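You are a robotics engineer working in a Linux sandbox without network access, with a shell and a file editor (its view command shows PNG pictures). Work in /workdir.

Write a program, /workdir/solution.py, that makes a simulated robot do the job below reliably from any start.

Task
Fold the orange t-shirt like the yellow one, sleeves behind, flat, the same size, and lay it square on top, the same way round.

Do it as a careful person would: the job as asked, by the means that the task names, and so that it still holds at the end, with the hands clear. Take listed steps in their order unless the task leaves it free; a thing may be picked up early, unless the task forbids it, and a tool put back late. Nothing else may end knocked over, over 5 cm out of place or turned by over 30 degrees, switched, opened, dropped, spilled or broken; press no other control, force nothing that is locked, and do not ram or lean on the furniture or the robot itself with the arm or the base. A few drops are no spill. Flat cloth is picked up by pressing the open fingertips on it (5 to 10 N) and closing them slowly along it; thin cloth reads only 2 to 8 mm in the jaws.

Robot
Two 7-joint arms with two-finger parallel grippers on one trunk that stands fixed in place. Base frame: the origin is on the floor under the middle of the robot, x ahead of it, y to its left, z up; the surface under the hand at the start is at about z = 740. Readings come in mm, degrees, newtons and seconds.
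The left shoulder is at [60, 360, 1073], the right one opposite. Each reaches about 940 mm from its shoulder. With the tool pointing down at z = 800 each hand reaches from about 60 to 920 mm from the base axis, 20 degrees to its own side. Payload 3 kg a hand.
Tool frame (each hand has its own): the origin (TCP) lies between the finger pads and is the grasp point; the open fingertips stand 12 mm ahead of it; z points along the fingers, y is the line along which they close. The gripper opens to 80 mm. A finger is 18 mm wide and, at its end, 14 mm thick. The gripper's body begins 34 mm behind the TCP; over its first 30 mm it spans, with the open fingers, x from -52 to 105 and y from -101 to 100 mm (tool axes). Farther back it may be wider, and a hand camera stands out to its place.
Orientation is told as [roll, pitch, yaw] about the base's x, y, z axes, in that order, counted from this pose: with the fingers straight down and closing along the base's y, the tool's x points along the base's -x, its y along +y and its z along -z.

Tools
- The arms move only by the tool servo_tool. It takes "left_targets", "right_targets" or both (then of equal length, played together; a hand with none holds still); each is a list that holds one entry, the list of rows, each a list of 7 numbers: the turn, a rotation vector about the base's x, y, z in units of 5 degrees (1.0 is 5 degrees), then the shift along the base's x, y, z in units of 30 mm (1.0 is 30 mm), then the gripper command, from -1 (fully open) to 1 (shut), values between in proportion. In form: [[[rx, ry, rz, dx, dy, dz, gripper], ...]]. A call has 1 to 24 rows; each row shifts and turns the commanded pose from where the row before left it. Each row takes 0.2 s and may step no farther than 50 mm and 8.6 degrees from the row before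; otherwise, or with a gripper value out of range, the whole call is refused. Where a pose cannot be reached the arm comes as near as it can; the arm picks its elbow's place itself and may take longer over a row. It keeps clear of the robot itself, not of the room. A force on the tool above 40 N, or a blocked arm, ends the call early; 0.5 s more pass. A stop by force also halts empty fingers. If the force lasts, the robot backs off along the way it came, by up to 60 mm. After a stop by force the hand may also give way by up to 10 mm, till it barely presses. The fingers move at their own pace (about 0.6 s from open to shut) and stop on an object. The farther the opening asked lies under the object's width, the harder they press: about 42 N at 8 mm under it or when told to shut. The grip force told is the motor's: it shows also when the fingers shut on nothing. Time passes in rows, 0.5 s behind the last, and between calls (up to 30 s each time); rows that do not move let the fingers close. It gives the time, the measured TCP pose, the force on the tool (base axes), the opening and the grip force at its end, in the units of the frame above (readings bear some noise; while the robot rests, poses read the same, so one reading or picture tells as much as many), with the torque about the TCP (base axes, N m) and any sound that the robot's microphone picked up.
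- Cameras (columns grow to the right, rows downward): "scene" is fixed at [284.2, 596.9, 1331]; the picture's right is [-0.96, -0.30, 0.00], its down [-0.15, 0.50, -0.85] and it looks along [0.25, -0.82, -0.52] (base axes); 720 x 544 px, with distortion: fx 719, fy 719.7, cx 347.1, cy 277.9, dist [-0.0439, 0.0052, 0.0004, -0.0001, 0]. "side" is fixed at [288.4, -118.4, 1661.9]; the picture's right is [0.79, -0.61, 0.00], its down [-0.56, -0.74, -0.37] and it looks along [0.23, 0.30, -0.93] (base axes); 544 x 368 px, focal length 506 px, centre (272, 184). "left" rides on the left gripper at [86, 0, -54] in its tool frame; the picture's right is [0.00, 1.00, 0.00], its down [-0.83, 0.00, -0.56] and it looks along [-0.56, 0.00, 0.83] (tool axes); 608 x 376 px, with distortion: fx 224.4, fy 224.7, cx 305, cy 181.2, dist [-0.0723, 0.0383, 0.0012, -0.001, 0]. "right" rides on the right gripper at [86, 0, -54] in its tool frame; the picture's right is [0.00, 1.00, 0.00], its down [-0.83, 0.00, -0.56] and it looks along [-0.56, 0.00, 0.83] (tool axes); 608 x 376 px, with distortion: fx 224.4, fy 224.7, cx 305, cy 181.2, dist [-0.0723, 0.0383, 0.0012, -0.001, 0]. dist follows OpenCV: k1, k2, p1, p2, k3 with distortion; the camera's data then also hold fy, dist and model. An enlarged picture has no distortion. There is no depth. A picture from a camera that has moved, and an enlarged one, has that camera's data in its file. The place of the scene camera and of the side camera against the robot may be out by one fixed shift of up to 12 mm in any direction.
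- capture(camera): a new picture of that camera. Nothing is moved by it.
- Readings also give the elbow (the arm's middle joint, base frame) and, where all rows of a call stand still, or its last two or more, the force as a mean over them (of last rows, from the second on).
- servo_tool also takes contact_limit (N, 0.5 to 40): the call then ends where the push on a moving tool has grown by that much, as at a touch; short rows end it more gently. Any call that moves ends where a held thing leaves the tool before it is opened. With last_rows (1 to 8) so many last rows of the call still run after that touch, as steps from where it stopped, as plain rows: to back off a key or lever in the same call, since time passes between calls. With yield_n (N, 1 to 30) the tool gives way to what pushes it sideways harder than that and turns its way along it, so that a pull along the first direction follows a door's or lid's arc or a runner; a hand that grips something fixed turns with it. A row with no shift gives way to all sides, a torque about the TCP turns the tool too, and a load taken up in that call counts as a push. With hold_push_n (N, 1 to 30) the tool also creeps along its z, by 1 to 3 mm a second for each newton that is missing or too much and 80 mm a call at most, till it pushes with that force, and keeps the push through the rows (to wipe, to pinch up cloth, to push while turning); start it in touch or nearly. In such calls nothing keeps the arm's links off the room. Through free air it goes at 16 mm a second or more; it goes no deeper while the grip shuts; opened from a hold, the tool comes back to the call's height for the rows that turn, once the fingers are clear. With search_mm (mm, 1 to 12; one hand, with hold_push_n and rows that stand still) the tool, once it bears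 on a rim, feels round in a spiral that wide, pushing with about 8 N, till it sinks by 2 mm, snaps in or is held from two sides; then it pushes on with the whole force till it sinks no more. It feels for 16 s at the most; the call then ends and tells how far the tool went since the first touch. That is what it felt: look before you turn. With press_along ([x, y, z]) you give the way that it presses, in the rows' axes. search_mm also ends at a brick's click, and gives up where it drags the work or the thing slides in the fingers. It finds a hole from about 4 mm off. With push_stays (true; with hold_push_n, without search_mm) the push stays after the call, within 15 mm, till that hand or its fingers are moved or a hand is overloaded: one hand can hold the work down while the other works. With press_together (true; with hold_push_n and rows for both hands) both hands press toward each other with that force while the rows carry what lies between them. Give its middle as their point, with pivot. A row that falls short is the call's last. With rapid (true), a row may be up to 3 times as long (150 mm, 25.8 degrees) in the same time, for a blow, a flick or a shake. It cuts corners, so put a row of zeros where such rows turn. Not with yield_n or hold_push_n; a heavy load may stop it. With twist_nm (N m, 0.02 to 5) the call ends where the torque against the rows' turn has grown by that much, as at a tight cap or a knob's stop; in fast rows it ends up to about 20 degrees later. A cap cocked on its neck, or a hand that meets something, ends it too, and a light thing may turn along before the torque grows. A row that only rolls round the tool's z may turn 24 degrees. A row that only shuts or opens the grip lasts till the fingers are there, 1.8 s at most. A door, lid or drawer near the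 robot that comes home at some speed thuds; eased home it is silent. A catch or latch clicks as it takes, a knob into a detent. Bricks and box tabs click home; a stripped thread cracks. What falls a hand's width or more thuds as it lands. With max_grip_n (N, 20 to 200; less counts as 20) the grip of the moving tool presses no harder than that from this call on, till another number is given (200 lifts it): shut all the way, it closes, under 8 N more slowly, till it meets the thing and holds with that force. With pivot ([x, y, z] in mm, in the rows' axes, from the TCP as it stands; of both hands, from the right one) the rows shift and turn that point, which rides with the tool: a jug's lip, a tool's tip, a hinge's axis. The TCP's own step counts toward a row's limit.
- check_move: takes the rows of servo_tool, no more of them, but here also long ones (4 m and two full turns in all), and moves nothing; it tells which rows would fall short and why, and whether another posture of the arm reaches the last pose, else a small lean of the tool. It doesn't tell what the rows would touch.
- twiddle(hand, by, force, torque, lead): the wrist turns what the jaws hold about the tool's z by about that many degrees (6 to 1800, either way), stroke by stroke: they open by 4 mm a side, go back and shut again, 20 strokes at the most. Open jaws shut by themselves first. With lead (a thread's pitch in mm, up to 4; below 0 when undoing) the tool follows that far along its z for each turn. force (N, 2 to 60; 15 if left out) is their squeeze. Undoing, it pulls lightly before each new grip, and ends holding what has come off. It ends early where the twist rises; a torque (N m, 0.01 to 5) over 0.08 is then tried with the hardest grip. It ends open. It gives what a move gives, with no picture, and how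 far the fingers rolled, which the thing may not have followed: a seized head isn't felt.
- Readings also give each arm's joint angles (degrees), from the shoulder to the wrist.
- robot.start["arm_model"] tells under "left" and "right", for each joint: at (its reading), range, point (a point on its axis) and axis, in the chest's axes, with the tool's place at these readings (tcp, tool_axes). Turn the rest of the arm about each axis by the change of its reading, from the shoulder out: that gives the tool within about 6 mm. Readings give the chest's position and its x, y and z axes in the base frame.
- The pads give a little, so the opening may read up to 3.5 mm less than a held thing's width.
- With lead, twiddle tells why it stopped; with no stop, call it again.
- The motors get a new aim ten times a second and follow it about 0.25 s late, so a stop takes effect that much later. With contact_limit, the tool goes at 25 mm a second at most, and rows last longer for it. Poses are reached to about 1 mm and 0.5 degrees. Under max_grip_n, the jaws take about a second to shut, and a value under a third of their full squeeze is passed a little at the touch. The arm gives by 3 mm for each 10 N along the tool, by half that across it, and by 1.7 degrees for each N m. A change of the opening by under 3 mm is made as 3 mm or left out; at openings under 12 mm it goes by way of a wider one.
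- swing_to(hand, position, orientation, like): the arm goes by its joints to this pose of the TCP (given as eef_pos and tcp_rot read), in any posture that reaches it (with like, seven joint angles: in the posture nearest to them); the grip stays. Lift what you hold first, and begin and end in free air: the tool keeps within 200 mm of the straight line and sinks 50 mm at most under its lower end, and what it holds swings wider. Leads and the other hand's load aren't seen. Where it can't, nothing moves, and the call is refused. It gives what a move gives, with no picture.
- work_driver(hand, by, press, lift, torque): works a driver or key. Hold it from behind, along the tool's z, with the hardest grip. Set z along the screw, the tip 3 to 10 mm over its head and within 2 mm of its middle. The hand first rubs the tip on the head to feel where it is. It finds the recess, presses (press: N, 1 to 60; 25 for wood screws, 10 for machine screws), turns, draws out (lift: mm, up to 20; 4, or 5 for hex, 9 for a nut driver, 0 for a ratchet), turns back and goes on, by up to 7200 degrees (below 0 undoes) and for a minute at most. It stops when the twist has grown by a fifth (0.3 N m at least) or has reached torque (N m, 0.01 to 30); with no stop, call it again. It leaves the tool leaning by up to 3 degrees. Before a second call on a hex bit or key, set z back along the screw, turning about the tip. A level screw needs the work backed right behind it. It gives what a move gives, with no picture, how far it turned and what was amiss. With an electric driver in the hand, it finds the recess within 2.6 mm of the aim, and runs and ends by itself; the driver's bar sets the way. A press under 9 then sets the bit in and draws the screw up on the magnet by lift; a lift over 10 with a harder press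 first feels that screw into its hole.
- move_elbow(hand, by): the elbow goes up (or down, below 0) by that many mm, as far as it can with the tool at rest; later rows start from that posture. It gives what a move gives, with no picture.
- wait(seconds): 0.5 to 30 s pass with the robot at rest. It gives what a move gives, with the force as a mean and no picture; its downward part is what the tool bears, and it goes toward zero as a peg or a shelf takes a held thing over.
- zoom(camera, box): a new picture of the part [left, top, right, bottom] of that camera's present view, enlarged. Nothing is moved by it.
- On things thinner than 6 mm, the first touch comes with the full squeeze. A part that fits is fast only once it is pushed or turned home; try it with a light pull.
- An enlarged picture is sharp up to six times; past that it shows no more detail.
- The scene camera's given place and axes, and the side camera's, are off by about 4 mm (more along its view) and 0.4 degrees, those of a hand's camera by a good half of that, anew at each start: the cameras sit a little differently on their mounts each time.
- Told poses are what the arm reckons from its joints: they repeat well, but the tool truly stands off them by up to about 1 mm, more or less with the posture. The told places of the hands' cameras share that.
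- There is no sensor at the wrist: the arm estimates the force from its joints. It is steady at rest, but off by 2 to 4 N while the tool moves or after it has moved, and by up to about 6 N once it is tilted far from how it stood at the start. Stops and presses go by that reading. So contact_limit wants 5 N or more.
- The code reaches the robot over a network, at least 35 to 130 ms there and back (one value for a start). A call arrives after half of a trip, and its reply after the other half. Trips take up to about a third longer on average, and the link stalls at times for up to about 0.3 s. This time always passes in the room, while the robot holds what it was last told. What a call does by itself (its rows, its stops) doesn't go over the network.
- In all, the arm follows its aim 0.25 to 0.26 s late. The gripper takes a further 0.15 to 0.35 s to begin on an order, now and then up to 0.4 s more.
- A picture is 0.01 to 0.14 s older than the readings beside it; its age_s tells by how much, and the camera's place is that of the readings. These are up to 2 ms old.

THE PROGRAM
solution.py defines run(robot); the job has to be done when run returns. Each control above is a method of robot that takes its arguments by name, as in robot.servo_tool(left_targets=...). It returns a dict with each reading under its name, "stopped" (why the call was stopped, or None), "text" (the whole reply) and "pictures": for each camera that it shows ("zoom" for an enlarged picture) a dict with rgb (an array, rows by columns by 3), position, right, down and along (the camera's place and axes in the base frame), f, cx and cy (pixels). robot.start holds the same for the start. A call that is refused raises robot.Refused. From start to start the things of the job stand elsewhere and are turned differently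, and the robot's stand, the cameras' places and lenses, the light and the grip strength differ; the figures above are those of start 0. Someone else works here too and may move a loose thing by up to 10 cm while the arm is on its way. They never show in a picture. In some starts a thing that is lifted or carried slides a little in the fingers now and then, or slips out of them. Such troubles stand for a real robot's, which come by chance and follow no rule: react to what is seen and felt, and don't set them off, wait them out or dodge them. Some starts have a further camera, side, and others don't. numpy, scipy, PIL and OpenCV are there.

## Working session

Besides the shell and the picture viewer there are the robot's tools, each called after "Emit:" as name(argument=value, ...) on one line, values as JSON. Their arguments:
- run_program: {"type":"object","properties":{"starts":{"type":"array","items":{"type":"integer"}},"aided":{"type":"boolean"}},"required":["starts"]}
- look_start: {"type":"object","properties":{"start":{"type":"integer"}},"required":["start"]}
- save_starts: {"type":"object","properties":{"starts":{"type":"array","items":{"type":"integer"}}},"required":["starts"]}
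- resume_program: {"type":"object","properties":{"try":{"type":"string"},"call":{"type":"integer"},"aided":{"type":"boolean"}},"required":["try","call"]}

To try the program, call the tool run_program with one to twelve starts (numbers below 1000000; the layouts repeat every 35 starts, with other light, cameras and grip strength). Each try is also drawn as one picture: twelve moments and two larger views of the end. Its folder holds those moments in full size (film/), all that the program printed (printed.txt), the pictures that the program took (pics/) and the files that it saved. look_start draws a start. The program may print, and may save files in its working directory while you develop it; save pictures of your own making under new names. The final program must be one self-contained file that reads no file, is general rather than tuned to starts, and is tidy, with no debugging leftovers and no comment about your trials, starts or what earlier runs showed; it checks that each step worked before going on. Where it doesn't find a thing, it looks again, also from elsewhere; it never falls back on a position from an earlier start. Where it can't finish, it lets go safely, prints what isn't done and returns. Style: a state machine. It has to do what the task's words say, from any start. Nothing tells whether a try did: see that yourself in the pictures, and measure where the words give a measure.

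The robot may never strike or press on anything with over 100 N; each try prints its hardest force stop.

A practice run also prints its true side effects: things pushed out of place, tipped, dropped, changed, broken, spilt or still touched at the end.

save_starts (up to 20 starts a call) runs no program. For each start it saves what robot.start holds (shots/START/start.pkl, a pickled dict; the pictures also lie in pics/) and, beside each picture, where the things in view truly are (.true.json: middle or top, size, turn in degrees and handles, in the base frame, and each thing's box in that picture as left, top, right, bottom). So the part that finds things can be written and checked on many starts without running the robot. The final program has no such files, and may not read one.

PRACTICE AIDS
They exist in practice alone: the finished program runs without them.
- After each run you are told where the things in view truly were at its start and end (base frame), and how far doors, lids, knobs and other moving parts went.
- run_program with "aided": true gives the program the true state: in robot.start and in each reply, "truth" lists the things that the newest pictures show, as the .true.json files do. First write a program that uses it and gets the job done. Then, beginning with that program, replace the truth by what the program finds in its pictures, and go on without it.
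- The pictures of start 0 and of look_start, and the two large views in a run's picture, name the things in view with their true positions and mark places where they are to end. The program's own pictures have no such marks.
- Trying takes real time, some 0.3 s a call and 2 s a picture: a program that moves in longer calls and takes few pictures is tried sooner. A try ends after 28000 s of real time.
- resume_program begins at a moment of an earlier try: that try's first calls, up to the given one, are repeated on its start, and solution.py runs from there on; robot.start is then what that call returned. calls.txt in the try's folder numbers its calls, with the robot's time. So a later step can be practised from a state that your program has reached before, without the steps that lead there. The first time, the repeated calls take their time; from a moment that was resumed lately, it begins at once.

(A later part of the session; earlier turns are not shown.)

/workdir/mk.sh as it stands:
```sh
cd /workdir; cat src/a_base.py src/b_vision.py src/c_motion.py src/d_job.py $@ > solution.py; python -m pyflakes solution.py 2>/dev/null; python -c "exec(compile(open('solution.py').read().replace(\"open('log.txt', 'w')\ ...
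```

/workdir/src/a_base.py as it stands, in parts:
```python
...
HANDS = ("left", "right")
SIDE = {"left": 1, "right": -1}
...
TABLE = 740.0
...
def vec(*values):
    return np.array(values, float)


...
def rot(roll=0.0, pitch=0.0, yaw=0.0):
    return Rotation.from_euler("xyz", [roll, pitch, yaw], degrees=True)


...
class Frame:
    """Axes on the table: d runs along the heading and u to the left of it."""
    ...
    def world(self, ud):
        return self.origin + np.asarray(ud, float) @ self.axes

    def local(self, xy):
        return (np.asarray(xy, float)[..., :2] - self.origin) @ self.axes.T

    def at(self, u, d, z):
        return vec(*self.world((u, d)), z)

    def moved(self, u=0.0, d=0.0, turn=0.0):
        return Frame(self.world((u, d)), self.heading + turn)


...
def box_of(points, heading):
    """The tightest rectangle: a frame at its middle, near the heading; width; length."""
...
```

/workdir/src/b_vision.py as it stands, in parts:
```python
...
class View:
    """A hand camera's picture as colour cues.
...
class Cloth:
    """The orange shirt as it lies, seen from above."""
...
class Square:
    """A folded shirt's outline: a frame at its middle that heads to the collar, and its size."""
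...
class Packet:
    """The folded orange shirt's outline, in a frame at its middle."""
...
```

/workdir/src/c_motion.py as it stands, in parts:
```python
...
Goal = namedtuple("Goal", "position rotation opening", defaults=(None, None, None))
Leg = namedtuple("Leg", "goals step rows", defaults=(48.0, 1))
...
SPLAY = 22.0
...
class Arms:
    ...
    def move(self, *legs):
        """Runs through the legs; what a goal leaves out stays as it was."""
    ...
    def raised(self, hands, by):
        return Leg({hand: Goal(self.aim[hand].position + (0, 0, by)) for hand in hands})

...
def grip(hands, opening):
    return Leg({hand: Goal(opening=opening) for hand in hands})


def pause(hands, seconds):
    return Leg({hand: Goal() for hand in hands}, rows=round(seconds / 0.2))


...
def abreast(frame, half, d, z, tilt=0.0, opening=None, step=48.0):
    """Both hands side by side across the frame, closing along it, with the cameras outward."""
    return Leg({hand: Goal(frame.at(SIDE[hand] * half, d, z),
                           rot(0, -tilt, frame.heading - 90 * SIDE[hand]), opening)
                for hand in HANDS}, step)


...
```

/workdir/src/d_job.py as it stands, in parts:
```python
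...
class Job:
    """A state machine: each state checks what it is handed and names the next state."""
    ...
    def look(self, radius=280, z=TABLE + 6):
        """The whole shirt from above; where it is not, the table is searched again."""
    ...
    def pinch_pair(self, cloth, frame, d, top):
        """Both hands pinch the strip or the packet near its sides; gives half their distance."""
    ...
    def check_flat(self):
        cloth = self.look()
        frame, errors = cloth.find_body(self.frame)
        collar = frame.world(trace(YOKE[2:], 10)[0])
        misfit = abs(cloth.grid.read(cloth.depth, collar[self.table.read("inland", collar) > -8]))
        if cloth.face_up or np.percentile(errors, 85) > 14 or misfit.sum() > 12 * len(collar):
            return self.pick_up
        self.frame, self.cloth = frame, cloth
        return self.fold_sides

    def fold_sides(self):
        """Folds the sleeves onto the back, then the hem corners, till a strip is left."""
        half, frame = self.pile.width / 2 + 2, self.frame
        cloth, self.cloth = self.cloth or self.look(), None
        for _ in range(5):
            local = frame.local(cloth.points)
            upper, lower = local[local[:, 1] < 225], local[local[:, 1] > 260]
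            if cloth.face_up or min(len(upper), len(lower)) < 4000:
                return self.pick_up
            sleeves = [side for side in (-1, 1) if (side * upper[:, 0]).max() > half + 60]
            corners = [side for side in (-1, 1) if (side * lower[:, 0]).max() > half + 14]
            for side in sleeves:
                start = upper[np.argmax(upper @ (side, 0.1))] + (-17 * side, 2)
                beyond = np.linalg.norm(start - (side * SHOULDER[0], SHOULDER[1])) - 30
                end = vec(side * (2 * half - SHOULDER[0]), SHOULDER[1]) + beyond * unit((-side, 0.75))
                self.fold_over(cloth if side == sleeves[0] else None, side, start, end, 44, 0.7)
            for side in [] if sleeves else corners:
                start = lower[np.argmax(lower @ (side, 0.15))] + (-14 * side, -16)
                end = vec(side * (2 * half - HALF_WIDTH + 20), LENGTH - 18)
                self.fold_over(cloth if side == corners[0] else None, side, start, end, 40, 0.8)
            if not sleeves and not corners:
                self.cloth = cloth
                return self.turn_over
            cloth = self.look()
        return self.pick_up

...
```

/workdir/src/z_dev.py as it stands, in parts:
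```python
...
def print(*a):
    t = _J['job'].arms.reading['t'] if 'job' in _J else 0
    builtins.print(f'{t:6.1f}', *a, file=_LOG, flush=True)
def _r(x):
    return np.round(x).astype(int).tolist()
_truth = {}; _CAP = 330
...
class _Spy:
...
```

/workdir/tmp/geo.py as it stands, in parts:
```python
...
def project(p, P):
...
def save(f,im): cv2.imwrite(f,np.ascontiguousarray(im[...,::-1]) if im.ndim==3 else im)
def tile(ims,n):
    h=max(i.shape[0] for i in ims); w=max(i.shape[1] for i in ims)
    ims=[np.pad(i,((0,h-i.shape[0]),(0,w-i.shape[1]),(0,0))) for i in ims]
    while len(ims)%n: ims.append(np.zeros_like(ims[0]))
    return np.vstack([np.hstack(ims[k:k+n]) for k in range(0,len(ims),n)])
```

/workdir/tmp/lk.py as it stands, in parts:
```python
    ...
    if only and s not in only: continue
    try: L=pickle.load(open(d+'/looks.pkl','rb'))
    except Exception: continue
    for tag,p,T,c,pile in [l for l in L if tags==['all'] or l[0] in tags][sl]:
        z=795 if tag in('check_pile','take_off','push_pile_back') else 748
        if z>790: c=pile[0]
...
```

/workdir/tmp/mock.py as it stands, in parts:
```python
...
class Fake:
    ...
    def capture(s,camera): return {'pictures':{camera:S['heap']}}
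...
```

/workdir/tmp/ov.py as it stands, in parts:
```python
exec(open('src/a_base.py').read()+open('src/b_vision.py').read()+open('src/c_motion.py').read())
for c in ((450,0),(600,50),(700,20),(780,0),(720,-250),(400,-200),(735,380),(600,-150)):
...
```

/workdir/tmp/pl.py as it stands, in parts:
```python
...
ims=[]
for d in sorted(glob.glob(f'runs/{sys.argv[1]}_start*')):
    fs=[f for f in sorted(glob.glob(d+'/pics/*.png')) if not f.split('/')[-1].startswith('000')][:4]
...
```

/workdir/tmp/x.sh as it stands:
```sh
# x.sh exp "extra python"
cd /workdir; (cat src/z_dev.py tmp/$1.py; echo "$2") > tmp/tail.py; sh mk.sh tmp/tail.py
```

View /workdir/tmp/a.png

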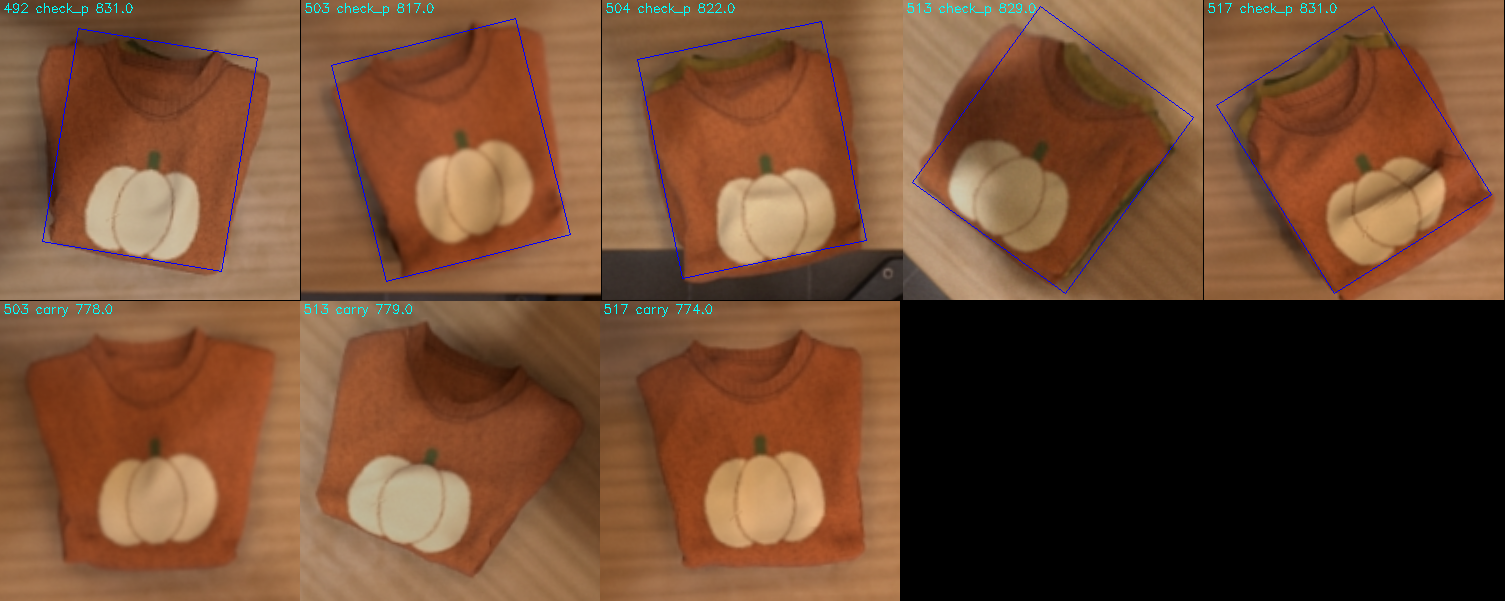

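```bash
cd /workdir; ls runs/024_start469/pics | grep png | tail -30 | tr '\n' ' '; ls runs/025_start492/film runs/025_start503/film | tr '\n' ' '; grep -n -A22 ' 19[6-7]\.[0-9] s servo' runs/025_start492/calls.txt | head -12; cat runs/025_start492/calls.txt | awk '$2>196 && $2<216' | tr '\n' ';'
```

```text
111_left.png 121_left.png 129_left.png 131_left.png 136_left.png runs/025_start492/film: 00_0s.png 01_19s.png 02_46s.png 03_67s.png 04_84s.png 05_107s.png 06_138s.png 07_166s.png 08_197s.png 09_232s.png 10_290s.png 11_331s.png  runs/025_start503/film: 00_0s.png 01_19s.png 02_40s.png 03_59s.png 04_85s.png 05_108s.png 06_139s.png 07_170s.png 08_207s.png 09_250s.png 10_297s.png 11_333s.png 115:115 196.9 s servo_tool
116-116 199.1 s servo_tool
117-117 202.0 s servo_tool
118-118 205.4 s servo_tool
119-119 206.4 s servo_tool
120-120 208.0 s servo_tool
121-121 212.0 s servo_tool
122-122 212.1 s capture
123-123 214.5 s servo_tool
124-124 215.7 s servo_tool
125-125 215.8 s capture
126-126 217.0 s servo_tool
115 196.9 s servo_tool;116 199.1 s servo_tool;117 202.0 s servo_tool;118 205.4 s servo_tool;119 206.4 s servo_tool;120 208.0 s servo_tool;121 212.0 s servo_tool;122 212.1 s capture;123 214.5 s servo_tool;124 215.7 s servo_tool;125 215.8 s capture;
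```

```bash
cd /workdir; cat > tmp/e4.py <<'E'

_CAP = 900
def _show(job, tag, f):
    T = _truth['orange']
    print(tag, 'top', T['top_z'], 'own', [_r(f.local(p)) + [int(p[2])] for p in T['own_corners']], 'box', [_r(f.local(p)) + [int(p[2])] for p in T['corners']])
def _setup(robot):
    job = Job(robot); _J['job'] = job
    for t in robot.start.get('truth') or []: _truth[t['name'].split()[-2]] = t
    class T:
        def read(s, f, xy): return np.full(np.shape(xy)[:-1], 300.0)
    job.table = T(); job.pile = Square.__new__(Square)
    job.pile.frame, job.pile.width, job.pile.length, job.pile_top = Frame(*PILE), 189, 225, 778
    view = View(robot.start['pictures']['left' if 'left' in robot.start['pictures'] else 'right'])
    cloth = Cloth(view, vec(*_truth['orange']['centre'][:2]), TABLE + 14)
    return job, job.arms, cloth, Packet(cloth, 0)
def snap(robot, p, name, R=170):
    pic = robot.capture(camera='scene')['pictures']['scene']; d = np.asarray(p) - pic['position']; z = d @ pic['along']
    u, v, r = pic['cx'] + pic['f'] * (d @ pic['right']) / z, pic['cy'] + pic['f'] * (d @ pic['down']) / z, pic['f'] * R / z
    im = cv2.getRectSubPix(np.ascontiguousarray(pic['rgb']), (int(2 * r), int(2 * r)), (float(u), float(v)))
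    cv2.imwrite(name + '.png', cv2.resize(im, (380, 380))[..., ::-1])
def _exp(robot):
    job, arms, cloth, packet = _setup(robot)
    frame = packet.frame.moved(d=-packet.length / 2); _show(job, 'table', frame)
    half = job.pinch_pair(None, frame, 14, TABLE + 16)
    f = Frame((540, -60), -10)
    arms.move(abreast(frame, half, 40, TABLE + 120, SPLAY), abreast(f, half, 0, TABLE + 260, SPLAY))
    snap(robot, f.at(0, 0, 900), 's0'); _show(job, 'hang', f)
    arms.move(pause(HANDS, 2)); snap(robot, f.at(0, 0, 900), 's1'); _show(job, 'hang', f)
    f = Frame((540, -60), 50)
    arms.move(abreast(f, half, 0, TABLE + 260, SPLAY)); snap(robot, f.at(0, 0, 900), 's2'); _show(job, 'hang', f)
    arms.move(pause(HANDS, 2)); snap(robot, f.at(0, 0, 900), 's3'); _show(job, 'hang', f)
def run(robot):
    try: _exp(_Spy(robot))
    except Exception: print(traceback.format_exc())
PILE = (559, 479), 9.1
E
sh tmp/x.sh e4 ""
```

```text
(no output)
```

Emit:
resume_program(try="017_start469", call=88, aided=true)

```text
start 469: the program ran to its end; ended at 188 s after 15 calls; force stops 0; side effects: child tee is still touched; picture: runs/026_start469/film.png
truly, at the start (base frame, mm): orange t-shirt middle [516.0, 67.0, 768.0], its own corners (two of the hem, then the upper outer ends) [[536.0, 106.0, 742.0], [497.0, 47.0, 741.0], [586.0, 61.0, 751.0], [573.0, 122.0, 741.0]], the middle of its top edge [570.0, 105.0, 754.0], 19% lying open; folded yellow t-shirt middle [560.0, 478.0, 771.0], turned -81.0 degrees; folded green t-shirt middle [573.0, 478.0, 750.0], turned -83.0 degrees
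truly, at the end (base frame, mm): orange t-shirt middle [540.0, -54.0, 896.0], its own corners (two of the hem, then the upper outer ends) [[501.0, -11.0, 795.0], [555.0, -90.0, 795.0], [527.0, -19.0, 842.0], [496.0, -17.0, 901.0]], the middle of its top edge [548.0, -36.0, 793.0], 10% lying open
```

```bash
cd /workdir; cut -c1-320 runs/026_start469/log.txt; cat > tmp/sn.py <<'E'
import sys; sys.path.insert(0,'/workdir/tmp')
from geo import *
ims=[cv2.imread(f)[...,::-1] for f in sorted(glob.glob(f'/workdir/runs/{sys.argv[1]}*/s[0-9]*.png'))]
save('/workdir/tmp/a.png',tile(ims,min(4,len(ims))))
E
python tmp/sn.py 026
```

```text
 167.3   packet [175, 212] 0.98 -3.5
 167.3 table top 792.0 own [[55, 193, 750], [-22, 184, 751], [53, 136, 768], [54, 97, 759]] box [[83, 10, 755], [-91, 5, 749], [-73, 214, 761], [86, 191, 754]]
 178.4   pinch call 7 l[559, 181, 759] F7.0 w5.0 q[-36, 48, 44, 130, -33, 17, -64] r[550, 26, 759] F7.3 w4.2 q[15, 43, 22, 117, 17, 10, -73]
 180.6 hang top 1005.0 own [[62, 17, 796], [-25, -7, 799], [37, 38, 853], [59, 12, 904]] box [[72, -20, 868], [-86, -2, 951], [-75, 51, 802], [81, 81, 830]]
 183.2 hang top 1006.0 own [[55, 17, 797], [-24, -9, 799], [36, 34, 852], [59, 10, 904]] box [[71, -22, 869], [-86, -2, 951], [-75, 48, 802], [78, 77, 828]]
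 185.6 hang top 1004.0 own [[60, 17, 796], [-29, -13, 795], [36, 24, 843], [62, 5, 901]] box [[92, 68, 827], [72, -26, 868], [-85, -12, 825], [-75, 49, 800]]
 188.2 hang top 1004.0 own [[61, 12, 795], [-31, -13, 795], [36, 23, 842], [61, 5, 901]] box [[92, 66, 826], [72, -28, 857], [-85, -15, 825], [-77, 49, 801]]
```

View /workdir/tmp/a.png

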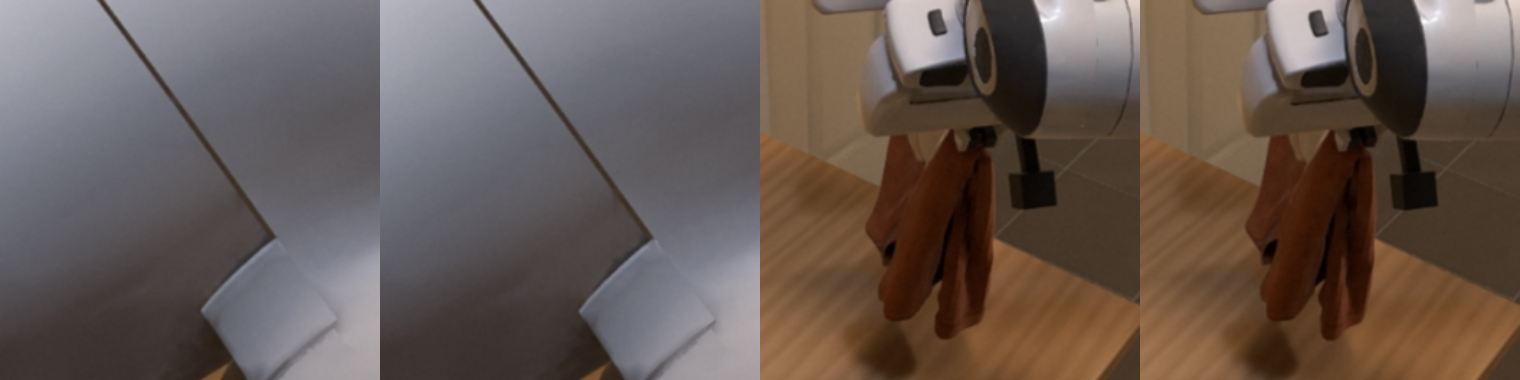

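```bash
cd /workdir; cat > tmp/e5.py <<'E'
def widths(cloth, f):
    l = f.local(cloth.points); lo = l[:, 1].min()
    return [int(np.ptp(l[abs(l[:, 1] - lo - d) < 6, 0])) if (abs(l[:, 1] - lo - d) < 6).any() else 0 for d in (20, 60, 100, 140, 170)], int(np.ptp(l[:, 1]))
def _exp(robot):
    job, arms, cloth, packet = _setup(robot)
    frame = packet.frame.moved(d=-packet.length / 2); _show(job, 'table', frame); print('widths', widths(cloth, frame))
    half = job.pinch_pair(None, frame, 14, TABLE + 16)
    f = Frame((560, 60), 0); top = TABLE - 4; L = packet.length; end = 18 - L / 2
    def at(f, d, z, yaw=YAW, less=LESS, pitch=PITCH, step=48.0):
        return Leg({h: Goal(f.at(SIDE[h] * (half - less), d, z), rot(0, 0, f.heading) * rot(0, -pitch, 0) * rot(-SIDE[h] * SPLAY, 0, 0) * rot(0, 0, (yaw - 90) * SIDE[h])) for h in HANDS}, step)
    arms.move(at(frame, 40, TABLE + 120), at(f, FAR - 20, top + L + 30), at(f, FAR, top + L + 6), pause(HANDS, 0.6))
    arms.view('left'); _show(job, 'hang', f.moved(d=FAR))
    arms.move(*LAY(at, f, end, top), grip(HANDS, 30)); arms.move(arms.raised(HANDS, 70))
    job.shirt_at = f.origin; cloth = job.look(200, TABLE + 14); _show(job, 'laid', f.moved(d=-L / 2)); print('widths', widths(cloth, f))
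YAW, LESS, PITCH, FAR = 0, 0, 0, 120
def LAY(at, f, end, top): return [at(f, end + 8, top + 44, step=30), at(f, end, top + 34, 0, 0, 0)]
E
cat tmp/e4.py tmp/e5.py > tmp/e6.py; sh tmp/x.sh e6 "YAW, LESS, FAR = 15, 4, 120"; python - <<'E'
exec(open('src/a_base.py').read())
for s in (1,-1): print((rot(-s*22,0,0)*rot(0,0,-90*s)).as_matrix().round(2).tolist(), rot(0,-22,-90*s).as_matrix().round(2).tolist())
E
```

```text
[[0.0, 1.0, 0.0], [-0.93, 0.0, 0.37], [0.37, -0.0, 0.93]] [[0.0, 1.0, -0.0], [-0.93, 0.0, 0.37], [0.37, 0.0, 0.93]]
[[0.0, -1.0, 0.0], [0.93, 0.0, -0.37], [0.37, 0.0, 0.93]] [[0.0, -1.0, -0.0], [0.93, 0.0, -0.37], [0.37, 0.0, 0.93]]
```

Emit:
resume_program(try="017_start469", call=88, aided=true)

```text
start 469: the program ran to its end; ended at 190 s after 12 calls; force stops 0; side effects: none; picture: runs/027_start469/film.png
truly, at the start (base frame, mm): orange t-shirt middle [516.0, 67.0, 768.0], its own corners (two of the hem, then the upper outer ends) [[536.0, 106.0, 742.0], [497.0, 47.0, 741.0], [586.0, 61.0, 751.0], [573.0, 122.0, 741.0]], the middle of its top edge [570.0, 105.0, 754.0], 19% lying open; folded yellow t-shirt middle [560.0, 478.0, 771.0], turned -81.0 degrees; folded green t-shirt middle [573.0, 478.0, 750.0], turned -83.0 degrees
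truly, at the end (base frame, mm): orange t-shirt middle [559.0, 64.0, 754.0], its own corners (two of the hem, then the upper outer ends) [[648.0, 118.0, 750.0], [645.0, 30.0, 747.0], [620.0, 102.0, 766.0], [557.0, 116.0, 754.0]], the middle of its top edge [666.0, 64.0, 742.0], 27% lying open
```

```bash
cd /workdir; cut -c1-250 runs/027_start469/log.txt | grep -v -E 'pinch|packet'; sh tmp/x.sh e6 "YAW, LESS, FAR = 0, 0, 120"
```

```text
 167.3 table top 792.0 own [[55, 193, 750], [-22, 184, 751], [53, 136, 768], [54, 97, 759]] box [[83, 10, 755], [-91, 5, 749], [-73, 214, 761], [86, 191, 754]]
 167.3 widths ([174, 170, 170, 168, 166], 211)
 181.3 hang top 958.0 own [[54, 10, 747], [-22, -6, 751], [41, 33, 802], [57, 6, 855]] box [[95, 64, 780], [72, -27, 822], [-84, -4, 849], [-81, 46, 753]]
 189.6   look _exp call 12 area 37864 up  top 777.0
 189.6 laid top 777.0 own [[58, 194, 750], [-30, 191, 747], [42, 166, 766], [56, 103, 754]] box [[106, 195, 758], [81, 7, 752], [-87, 12, 750], [-92, 216, 761]]
 189.6 widths ([162, 174, 182, 188, 194], 224)
```

Emit:
resume_program(try="017_start469", call=88, aided=true)

```text
start 469: the program ran to its end; ended at 190 s after 12 calls; force stops 0; side effects: none; picture: runs/028_start469/film.png
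truly, at the start (base frame, mm): orange t-shirt middle [516.0, 67.0, 768.0], its own corners (two of the hem, then the upper outer ends) [[536.0, 106.0, 742.0], [497.0, 47.0, 741.0], [586.0, 61.0, 751.0], [573.0, 122.0, 741.0]], the middle of its top edge [570.0, 105.0, 754.0], 19% lying open; folded yellow t-shirt middle [560.0, 478.0, 771.0], turned -81.0 degrees; folded green t-shirt middle [573.0, 478.0, 750.0], turned -83.0 degrees
truly, at the end (base frame, mm): orange t-shirt middle [559.0, 66.0, 754.0], its own corners (two of the hem, then the upper outer ends) [[648.0, 131.0, 749.0], [648.0, 41.0, 753.0], [613.0, 107.0, 771.0], [553.0, 122.0, 751.0]], the middle of its top edge [665.0, 68.0, 742.0], 27% lying open
```

```bash
cd /workdir; cut -c1-250 runs/028_start469/log.txt | tail -5; python tmp/lk.py '02[78]' _exp 4 1 150
```

```text
 178.3   pinch call 6 l[559, 181, 760] F7.6 w4.8 q[-36, 48, 44, 130, -33, 17, -64] r[550, 27, 759] F6.4 w4.2 q[15, 43, 22, 117, 17, 10, -73]
 181.0 hang top 960.0 own [[58, 23, 749], [-20, 1, 752], [41, 42, 809], [59, 13, 856]] box [[89, 82, 789], [79, -10, 900], [-86, -1, 933], [-76, 53, 756]]
 189.8   look _exp call 12 area 37588 up  top 779.0
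 189.8 laid top 779.0 own [[71, 194, 749], [-19, 194, 753], [47, 159, 771], [62, 99, 751]] box [[108, 192, 757], [83, 9, 762], [-88, 13, 747], [-87, 217, 755]]
 189.8 widths ([168, 174, 180, 186, 192], 224)
```

View /workdir/tmp/a.png

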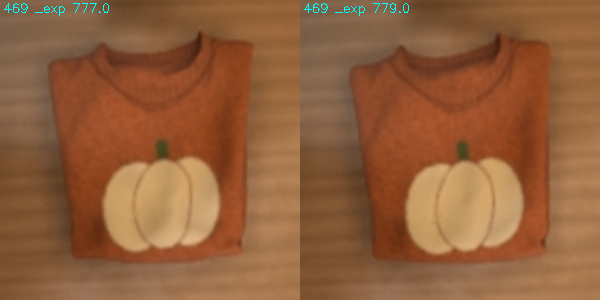

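```bash
cd /workdir; cat > tmp/wd.py <<'E'
import sys; sys.path.insert(0,'/workdir/tmp')
from geo import tile,save,ortho,glob,pickle
exec(open('src/a_base.py').read()+open('src/b_vision.py').read()+open('src/c_motion.py').read())
def prof(cloth,h,ds,fromfar):
    f,w,L=box_of(cloth.points,h); l=f.local(cloth.points); d=(L/2-l[:,1]) if fromfar else l[:,1]+L/2
    return [int(np.ptp(l[abs(d-x)<5,0])) if (abs(d-x)<5).any() else 0 for x in ds],int(L)
for d in sorted(glob.glob(f'runs/{sys.argv[1]}_start*')):
    L=pickle.load(open(d+'/looks.pkl','rb')); out=[]; last=None
    for k,(tag,p,T,c,pile) in enumerate(L):
        nxt=L[k+1][0] if k+1<len(L) else ''
        if tag=='fold_sides' and nxt in('carry','turn_over'): out.append('S%s%d'%prof(Cloth(View(p),c,750),0,(35,70,130,215,300,400),False))
        if tag=='carry' and last!='carry': out.append('T%s%d'%prof(Cloth(View(p),c,754),0,(35,70,130,190),True))
        if tag=='check_pile': out.append('P%s%d h%d'%(*prof(Cloth(View(p),c,792),pile[1],(35,70,130,190),True),T.get('top_z',0)-782))
        last=tag
    print(d.split('start')[1],' '.join(out).replace(', ',' '))
E
python tmp/wd.py 025; python tmp/lk.py 025 fold_sides 6 1.9 250 1,2
```

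```text
490 S[190 188 184 176 175 173]434 T[182 182 183 183]217
492 S[180 181 178 176 175 176]428 T[180 175 175 179]217 P[224 222 197 178]219 h49
495 S[172 176 174 180 176 174]433 T[176 170 176 180]428
498 S[181 175 161 131 154 73]429 T[73 137 152 138]426
499 S[161 166 171 177 172 150]441 T[155 186 183 182]236
503 S[182 181 179 179 173 159]431 T[178 172 176 176]233 P[217 208 191 174]227 h35 T[242 228 198 182]234
504 S[166 172 176 174 174 166]437 T[190 186 182 178]218 P[203 205 196 184]218 h40
510 
513 S[182 180 177 169 160 153]429 T[173 172 180 184]206 P[203 196 194 171]196 h47 T[233 233 199 177]208
516 S[180 182 180 174 164 172]439 T[170 152 160 170]442
517 S[174 176 172 176 174 176]441 T[168 178 180 178]231 P[196 197 192 184]218 h49 T[219 206 192 181]228
518 S[184 182 178 170 160 160]428 T[184 174 184 184]214
```

View /workdir/tmp/a.png

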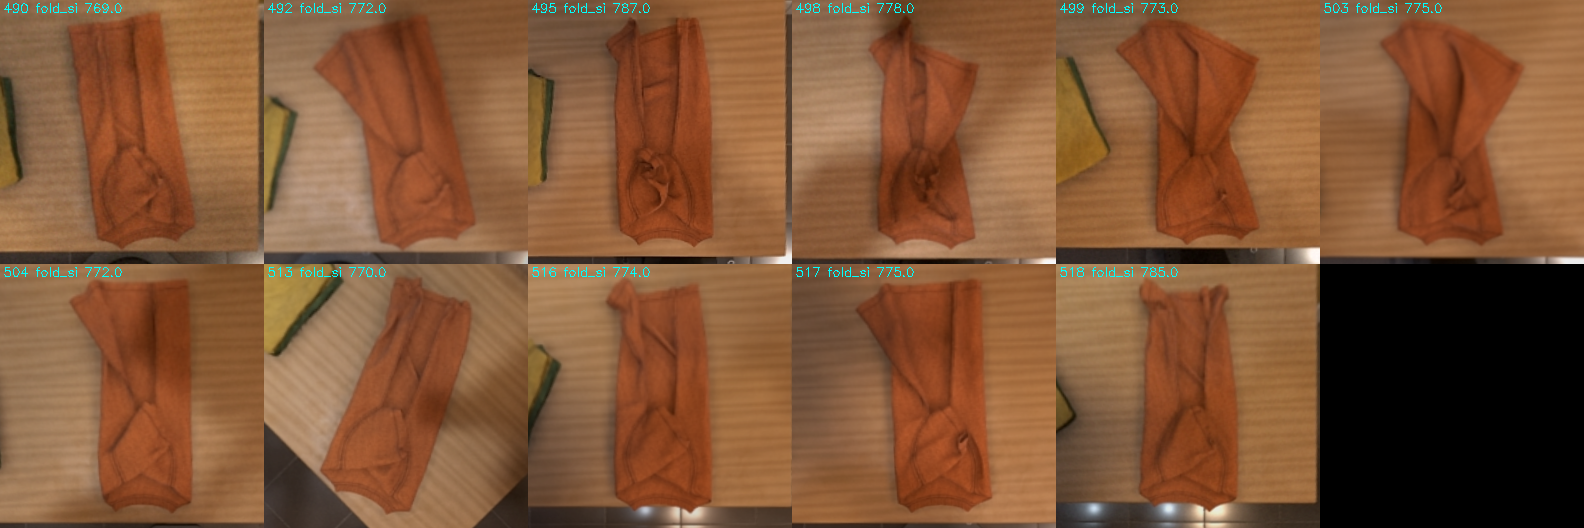

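```bash
cd /workdir; cat > tmp/st.py <<'E'
import sys; sys.path.insert(0,'/workdir/tmp')
from geo import tile,save,project,glob,pickle
exec(open('src/a_base.py').read()+open('src/b_vision.py').read()+open('src/c_motion.py').read())
ims=[]
for d in sorted(glob.glob(f'runs/{sys.argv[1]}_start*')):
    L=pickle.load(open(d+'/looks.pkl','rb'))
    for k,(tag,p,T,c,pile) in enumerate(L):
        nxt=L[k+1][0] if k+1<len(L) else 'carry'
        if tag=='fold_sides' and nxt in('carry','turn_over'):
            f=box_of(Cloth(View(p),c,750).points,0)[0]
            D,U=np.meshgrid(np.arange(235,-235,-1.05),np.arange(115,-115,-1.05),indexing='ij'); P=f.world(np.stack([U,D],-1))
            u,v=project(p,np.dstack([P,np.full(D.shape,750)])); o=cv2.remap(p['rgb'],u.astype('f4'),v.astype('f4'),cv2.INTER_CUBIC)
            o=np.uint8(np.clip(o*(170/max(60,np.percentile(o[...,0],60))),0,255)); cv2.putText(o,d.split('start')[1]+f" {T.get('top_z','')}",(3,12),0,.42,(0,255,255)); ims.append(o); break
save('tmp/a.png',tile(ims,min(6,len(ims))))
E
python tmp/st.py 025; for s in 492 495 498 499 503 504 516 517 518; do echo "$s: $(awk '/state: fold_sides/{f=1} /state: turn_over/{exit} f' runs/025_start$s/log.txt | grep -E 'pinch|!!' | tail -n +3 | sed -E 's/ q\[.*//; s/^ *[0-9.]+ +pinch call [0-9]+//; s/.*!! [0-9]+ \[(.{70}).*\] (\(\[[^]]*\]).* (\(\[[^]]*\]).*/ !\1 \2 \3/' | tr '\n' ';' | cut -c1-420)"; done
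```

```text
492:  r[733, -366, 754] F8.4 w3.0; r[705, -106, 754] F7.7 w2.0;
495:  r[570, -29, 755] F6.8 w2.7; l[558, 239, 754] F11.2 w2.3;
498:  l[547, 240, 754] F8.0 w3.0; l[608, 165, 757] F11.9 w2.3;
499:  l[321, 238, 754] F14.1 w7.4; r[566, -40, 755] F8.8 w3.5; l[591, 192, 755] F8.6 w3.5; l[635, 167, 756] F9.0 w2.6;
503:  l[356, 257, 754] F16.5 w3.5; r[569, -66, 754] F11.2 w3.1; l[638, 181, 754] F6.8 w3.4;
504:  l[690, -31, 755] F7.3 w2.7; l[760, 203, 758] F10.8 w1.5; l[773, 229, 755] F5.4 w2.3;
516:  r[783, -115, 754] F7.5 w3.6; !'right hand out of reach, approached as far as the arm can: row 10 (ro ([600, 479, 951] ([888, -52, 772]; l[849, 116, 759] F5.6 w2.5; !'left hand out of reach, approached as far as the arm can: row 7 (row  ([886, 53, 773] ([600, -481, 951];
517:  r[669, -112, 753] F7.9 w2.5; l[711, 118, 756] F10.2 w1.8; l[711, 142, 755] F8.3 w2.5;
518:  r[790, -114, 754] F9.8 w2.7; !'right hand out of reach, approached as far as the arm can: row 10 (ro ([601, 480, 950] ([890, -54, 775]; l[820, 122, 755] F4.3 w3.2; !'left hand out of reach, approached as far as the arm can: row 9 (row  ([886, 49, 772] ([600, -480, 951];
```

View /workdir/tmp/a.png

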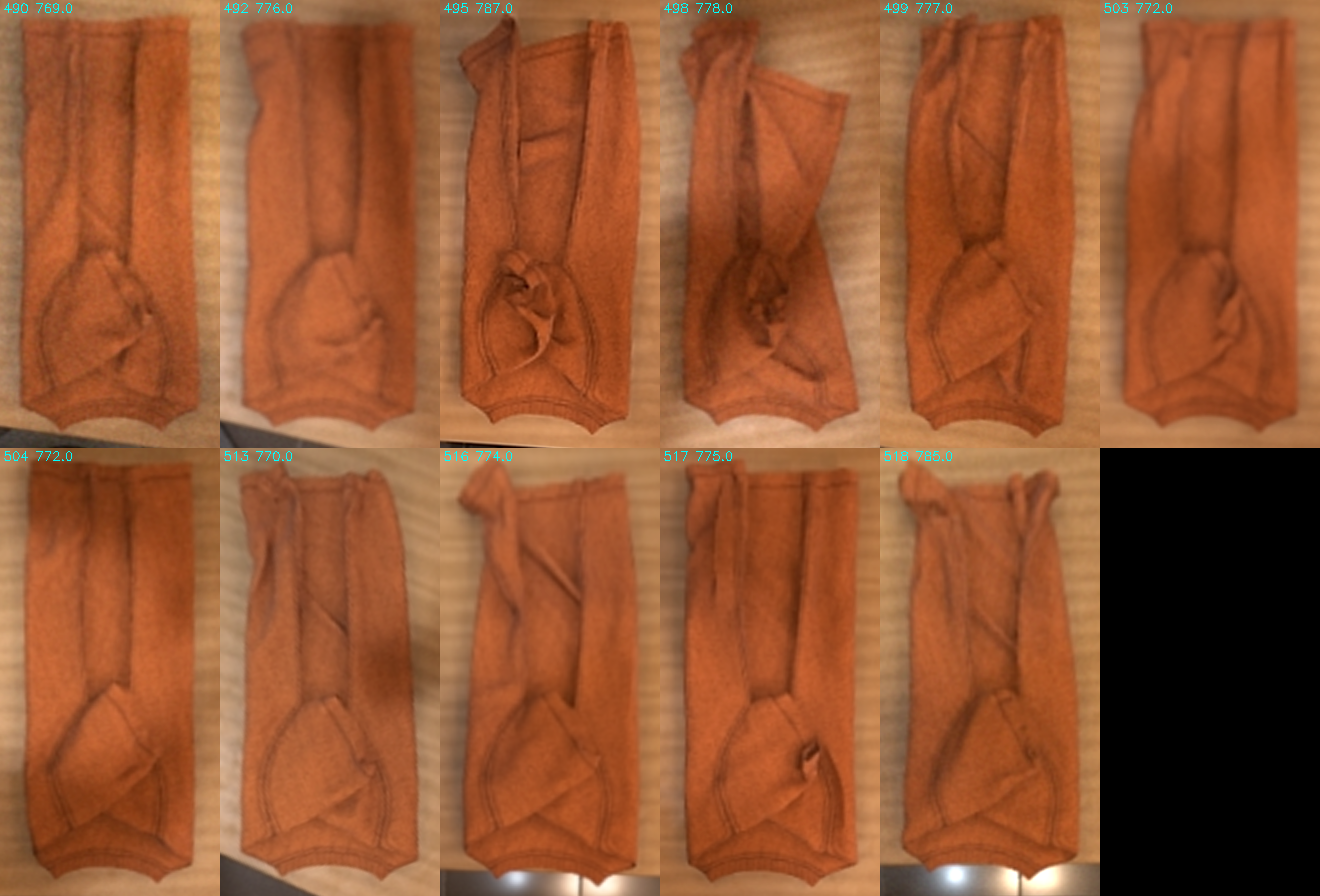

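```bash
cd /workdir; for s in 499 503; do grep -E '!!' runs/025_start$s/log.txt | cut -c1-400; done; grep -E '!!' runs/025_start504/log.txt | sed -n '1p;13p' | cut -c1-330;  grep -B3 -E '!!' runs/025_start516/log.txt | sed -n '9,13p' | cut -c1-330; for s in 490 499 518; do grep -B4 'no room' runs/025_start$s/log.txt | cut -c1-160; done; n=$(grep -m1 '!!' runs/025_start503/log.txt | awk '{print $3}'); sed -n "$((n-6)),$((n+1))p" runs/025_start503/calls.txt | tr '\n' ';'; grep -E 'state: (check_flat|pick_up)|yoke|flank|body' runs/025_start510/log.txt | cut -c1-140
```

```text
 101.0 !! 65 ['stopped in row 1 (left hand): the force on the tool passed its limit at 40 N (the readings are from after the stop); the commanded pose is now the mea'] ([326, 253, 755], [29, 19, -21, 166, -59, -8, 75]) ([602, -479, 949], [-45, 12, 33, 125, -9, 46, -6])
 182.2 !! 105 ['stopped in row 1 (right hand): the force on the tool passed its limit at 40 N (the readings are from after the stop); the commanded pose is now the me'] ([270, 96, 759], [41, 20, 12, 150, 146, 10, -173]) ([298, -58, 756], [-5, 36, 48, 160, 23, -17, -88])
 108.4 !! 67 ['stopped in row 1 (left hand): the force on the tool passed its limit at 40 N (the readings are from after the stop); the commanded pose is now the mea'] ([357, 256, 754], [12, 19, -6, 162, -56, -2, 64]) ([601, -480, 950], [-51, 13, 40, 125, -11, 46, -4])
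 241.0 !! 136 ['left hand out of reach, approached as far as the arm can: row 6 (row 6: joint 6, 7 at its end (1 is at the shoulder); short by 5.0 mm and 3.0 degrees)'] ([382, 442, 767], [115, -32, -142, 171, 3, -32, -209]) ([600, -481, 950], [-6, 10, -7, 125, 2, 45, -14])
 251.3 !! 148 ['left hand out of reach, approached as far as the arm can: row 1 (row 1: joint 6, 7 at its end (1 is at the shoulder); short by 7.0 mm and 5.0 degrees)'] ([398, 449, 773], [116, -31, -141, 169, 5, -33, -208]) ([600, -481, 950], [-6, 10, -7, 125, 2, 45, -14])
 188.3   pinch call 98 r[624, -69, 757] F7.9 w4.0 q[37, 44, -9, 105, 12, 32, 108]
 189.7 state: take_corner
 189.7 !! 100 ['right hand out of reach, approached as far as the arm can: row 6 (row 6: joint 7 at its end (1 is at the shoulder); short by 20.0 mm and 7.0 degrees)'] ([565, 397, 969], [15, -3, -20, 143, 17, 29, -34]) ([632, -51, 1029], [85, 79, -102, 97, 88, 104, 119])
 192.7 !! 101 ['right hand out of reach, approached as far as the arm can: row 1 (row 1: joint 7 at its end (1 is at the shoulder); short by 21.0 mm and 8.0 degrees)'] ([562, 391, 971], [16, -4, -20, 144, 18, 28, -35]) ([631, -50, 1030], [84, 86, -107, 97, 94, 109, 119])
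 193.5 !! 102 ['right hand out of reach, approached as far as the arm can: row 1 (row 1: joint 7 at its end (1 is at the shoulder); short by 22.0 mm and 8.0 degrees)'] ([560, 387, 971], [16, -4, -20, 144, 19, 28, -36]) ([631, -50, 1030], [84, 86, -107, 97, 94, 109, 119])
 169.4 state: carry
 172.5   look carry call 90 area 37688 up  top 778.0
 172.5   packet [186, 218] 0.98 5.9
 176.6   pile [539, 302] 11.8 [193, 226, 775] [542.0, 304.0, 771.0] -78.0
 176.6 trouble: there is no room for the hands
 214.1 state: carry
 218.1   look carry call 122 area 38420 up  top 792.0
 218.1   packet [205, 235] 0.86 9.5
 222.1   pile [457, 342] 27.5 [189, 224, 781] [457.0, 344.0, 771.0] -63.0
 222.1 trouble: there is no room for the hands
 216.4 state: carry
 222.2   look carry call 120 area 37076 up  top 786.0
 222.2   packet [188, 214] 0.98 0.0
 227.8   pile [635, 276] 34.3 [191, 225, 771] [637.0, 278.0, 771.0] -56.0
 227.8 trouble: there is no room for the hands
61 102.9 s servo_tool;62 104.2 s servo_tool;63 105.8 s servo_tool;64 106.6 s servo_tool;65 107.6 s servo_tool;66 108.4 s servo_tool;67 109.4 s servo_tool;68 113.2 s servo_tool;  12.6 state: pick_up
  15.8   yoke [634, -93] 44 1 8.8
  15.8   flank [687, 207] 210 1 12.6
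  59.7   yoke [531, -67] 32 1 1.9
  84.1 state: check_flat
  87.0   body [451, 52] -5.6 [ 3.   9.8 12.7] collar 21.4 plan [460, 50] -5.0
  87.0 state: pick_up
  93.8   yoke [865, 126] 203 1 5.6
  93.8   flank [453, 47] 355 1 4.6
 153.0 state: pick_up
 163.9   yoke [614, -99] 44 1 1.3
 163.9   flank [606, -99] 42 1 9.0
 207.2   yoke [528, 47] 330 -1 3.7
 230.7 state: check_flat
 233.9   body [432, -20] 12.3 [ 2.1 18.  51.2] collar 35.7 plan [460, 50] -5.0
 233.9 state: pick_up
 242.7   yoke [467, 42] 357 -1 3.0
 242.7   flank [429, 18] 7 -1 7.0
 283.9   yoke [495, 61] 330 -1 2.3
 306.7 state: check_flat
 309.7   body [457, 63] -5.7 [2.5 4.4 6.5] collar 5.7 plan [460, 50] -5.0
```

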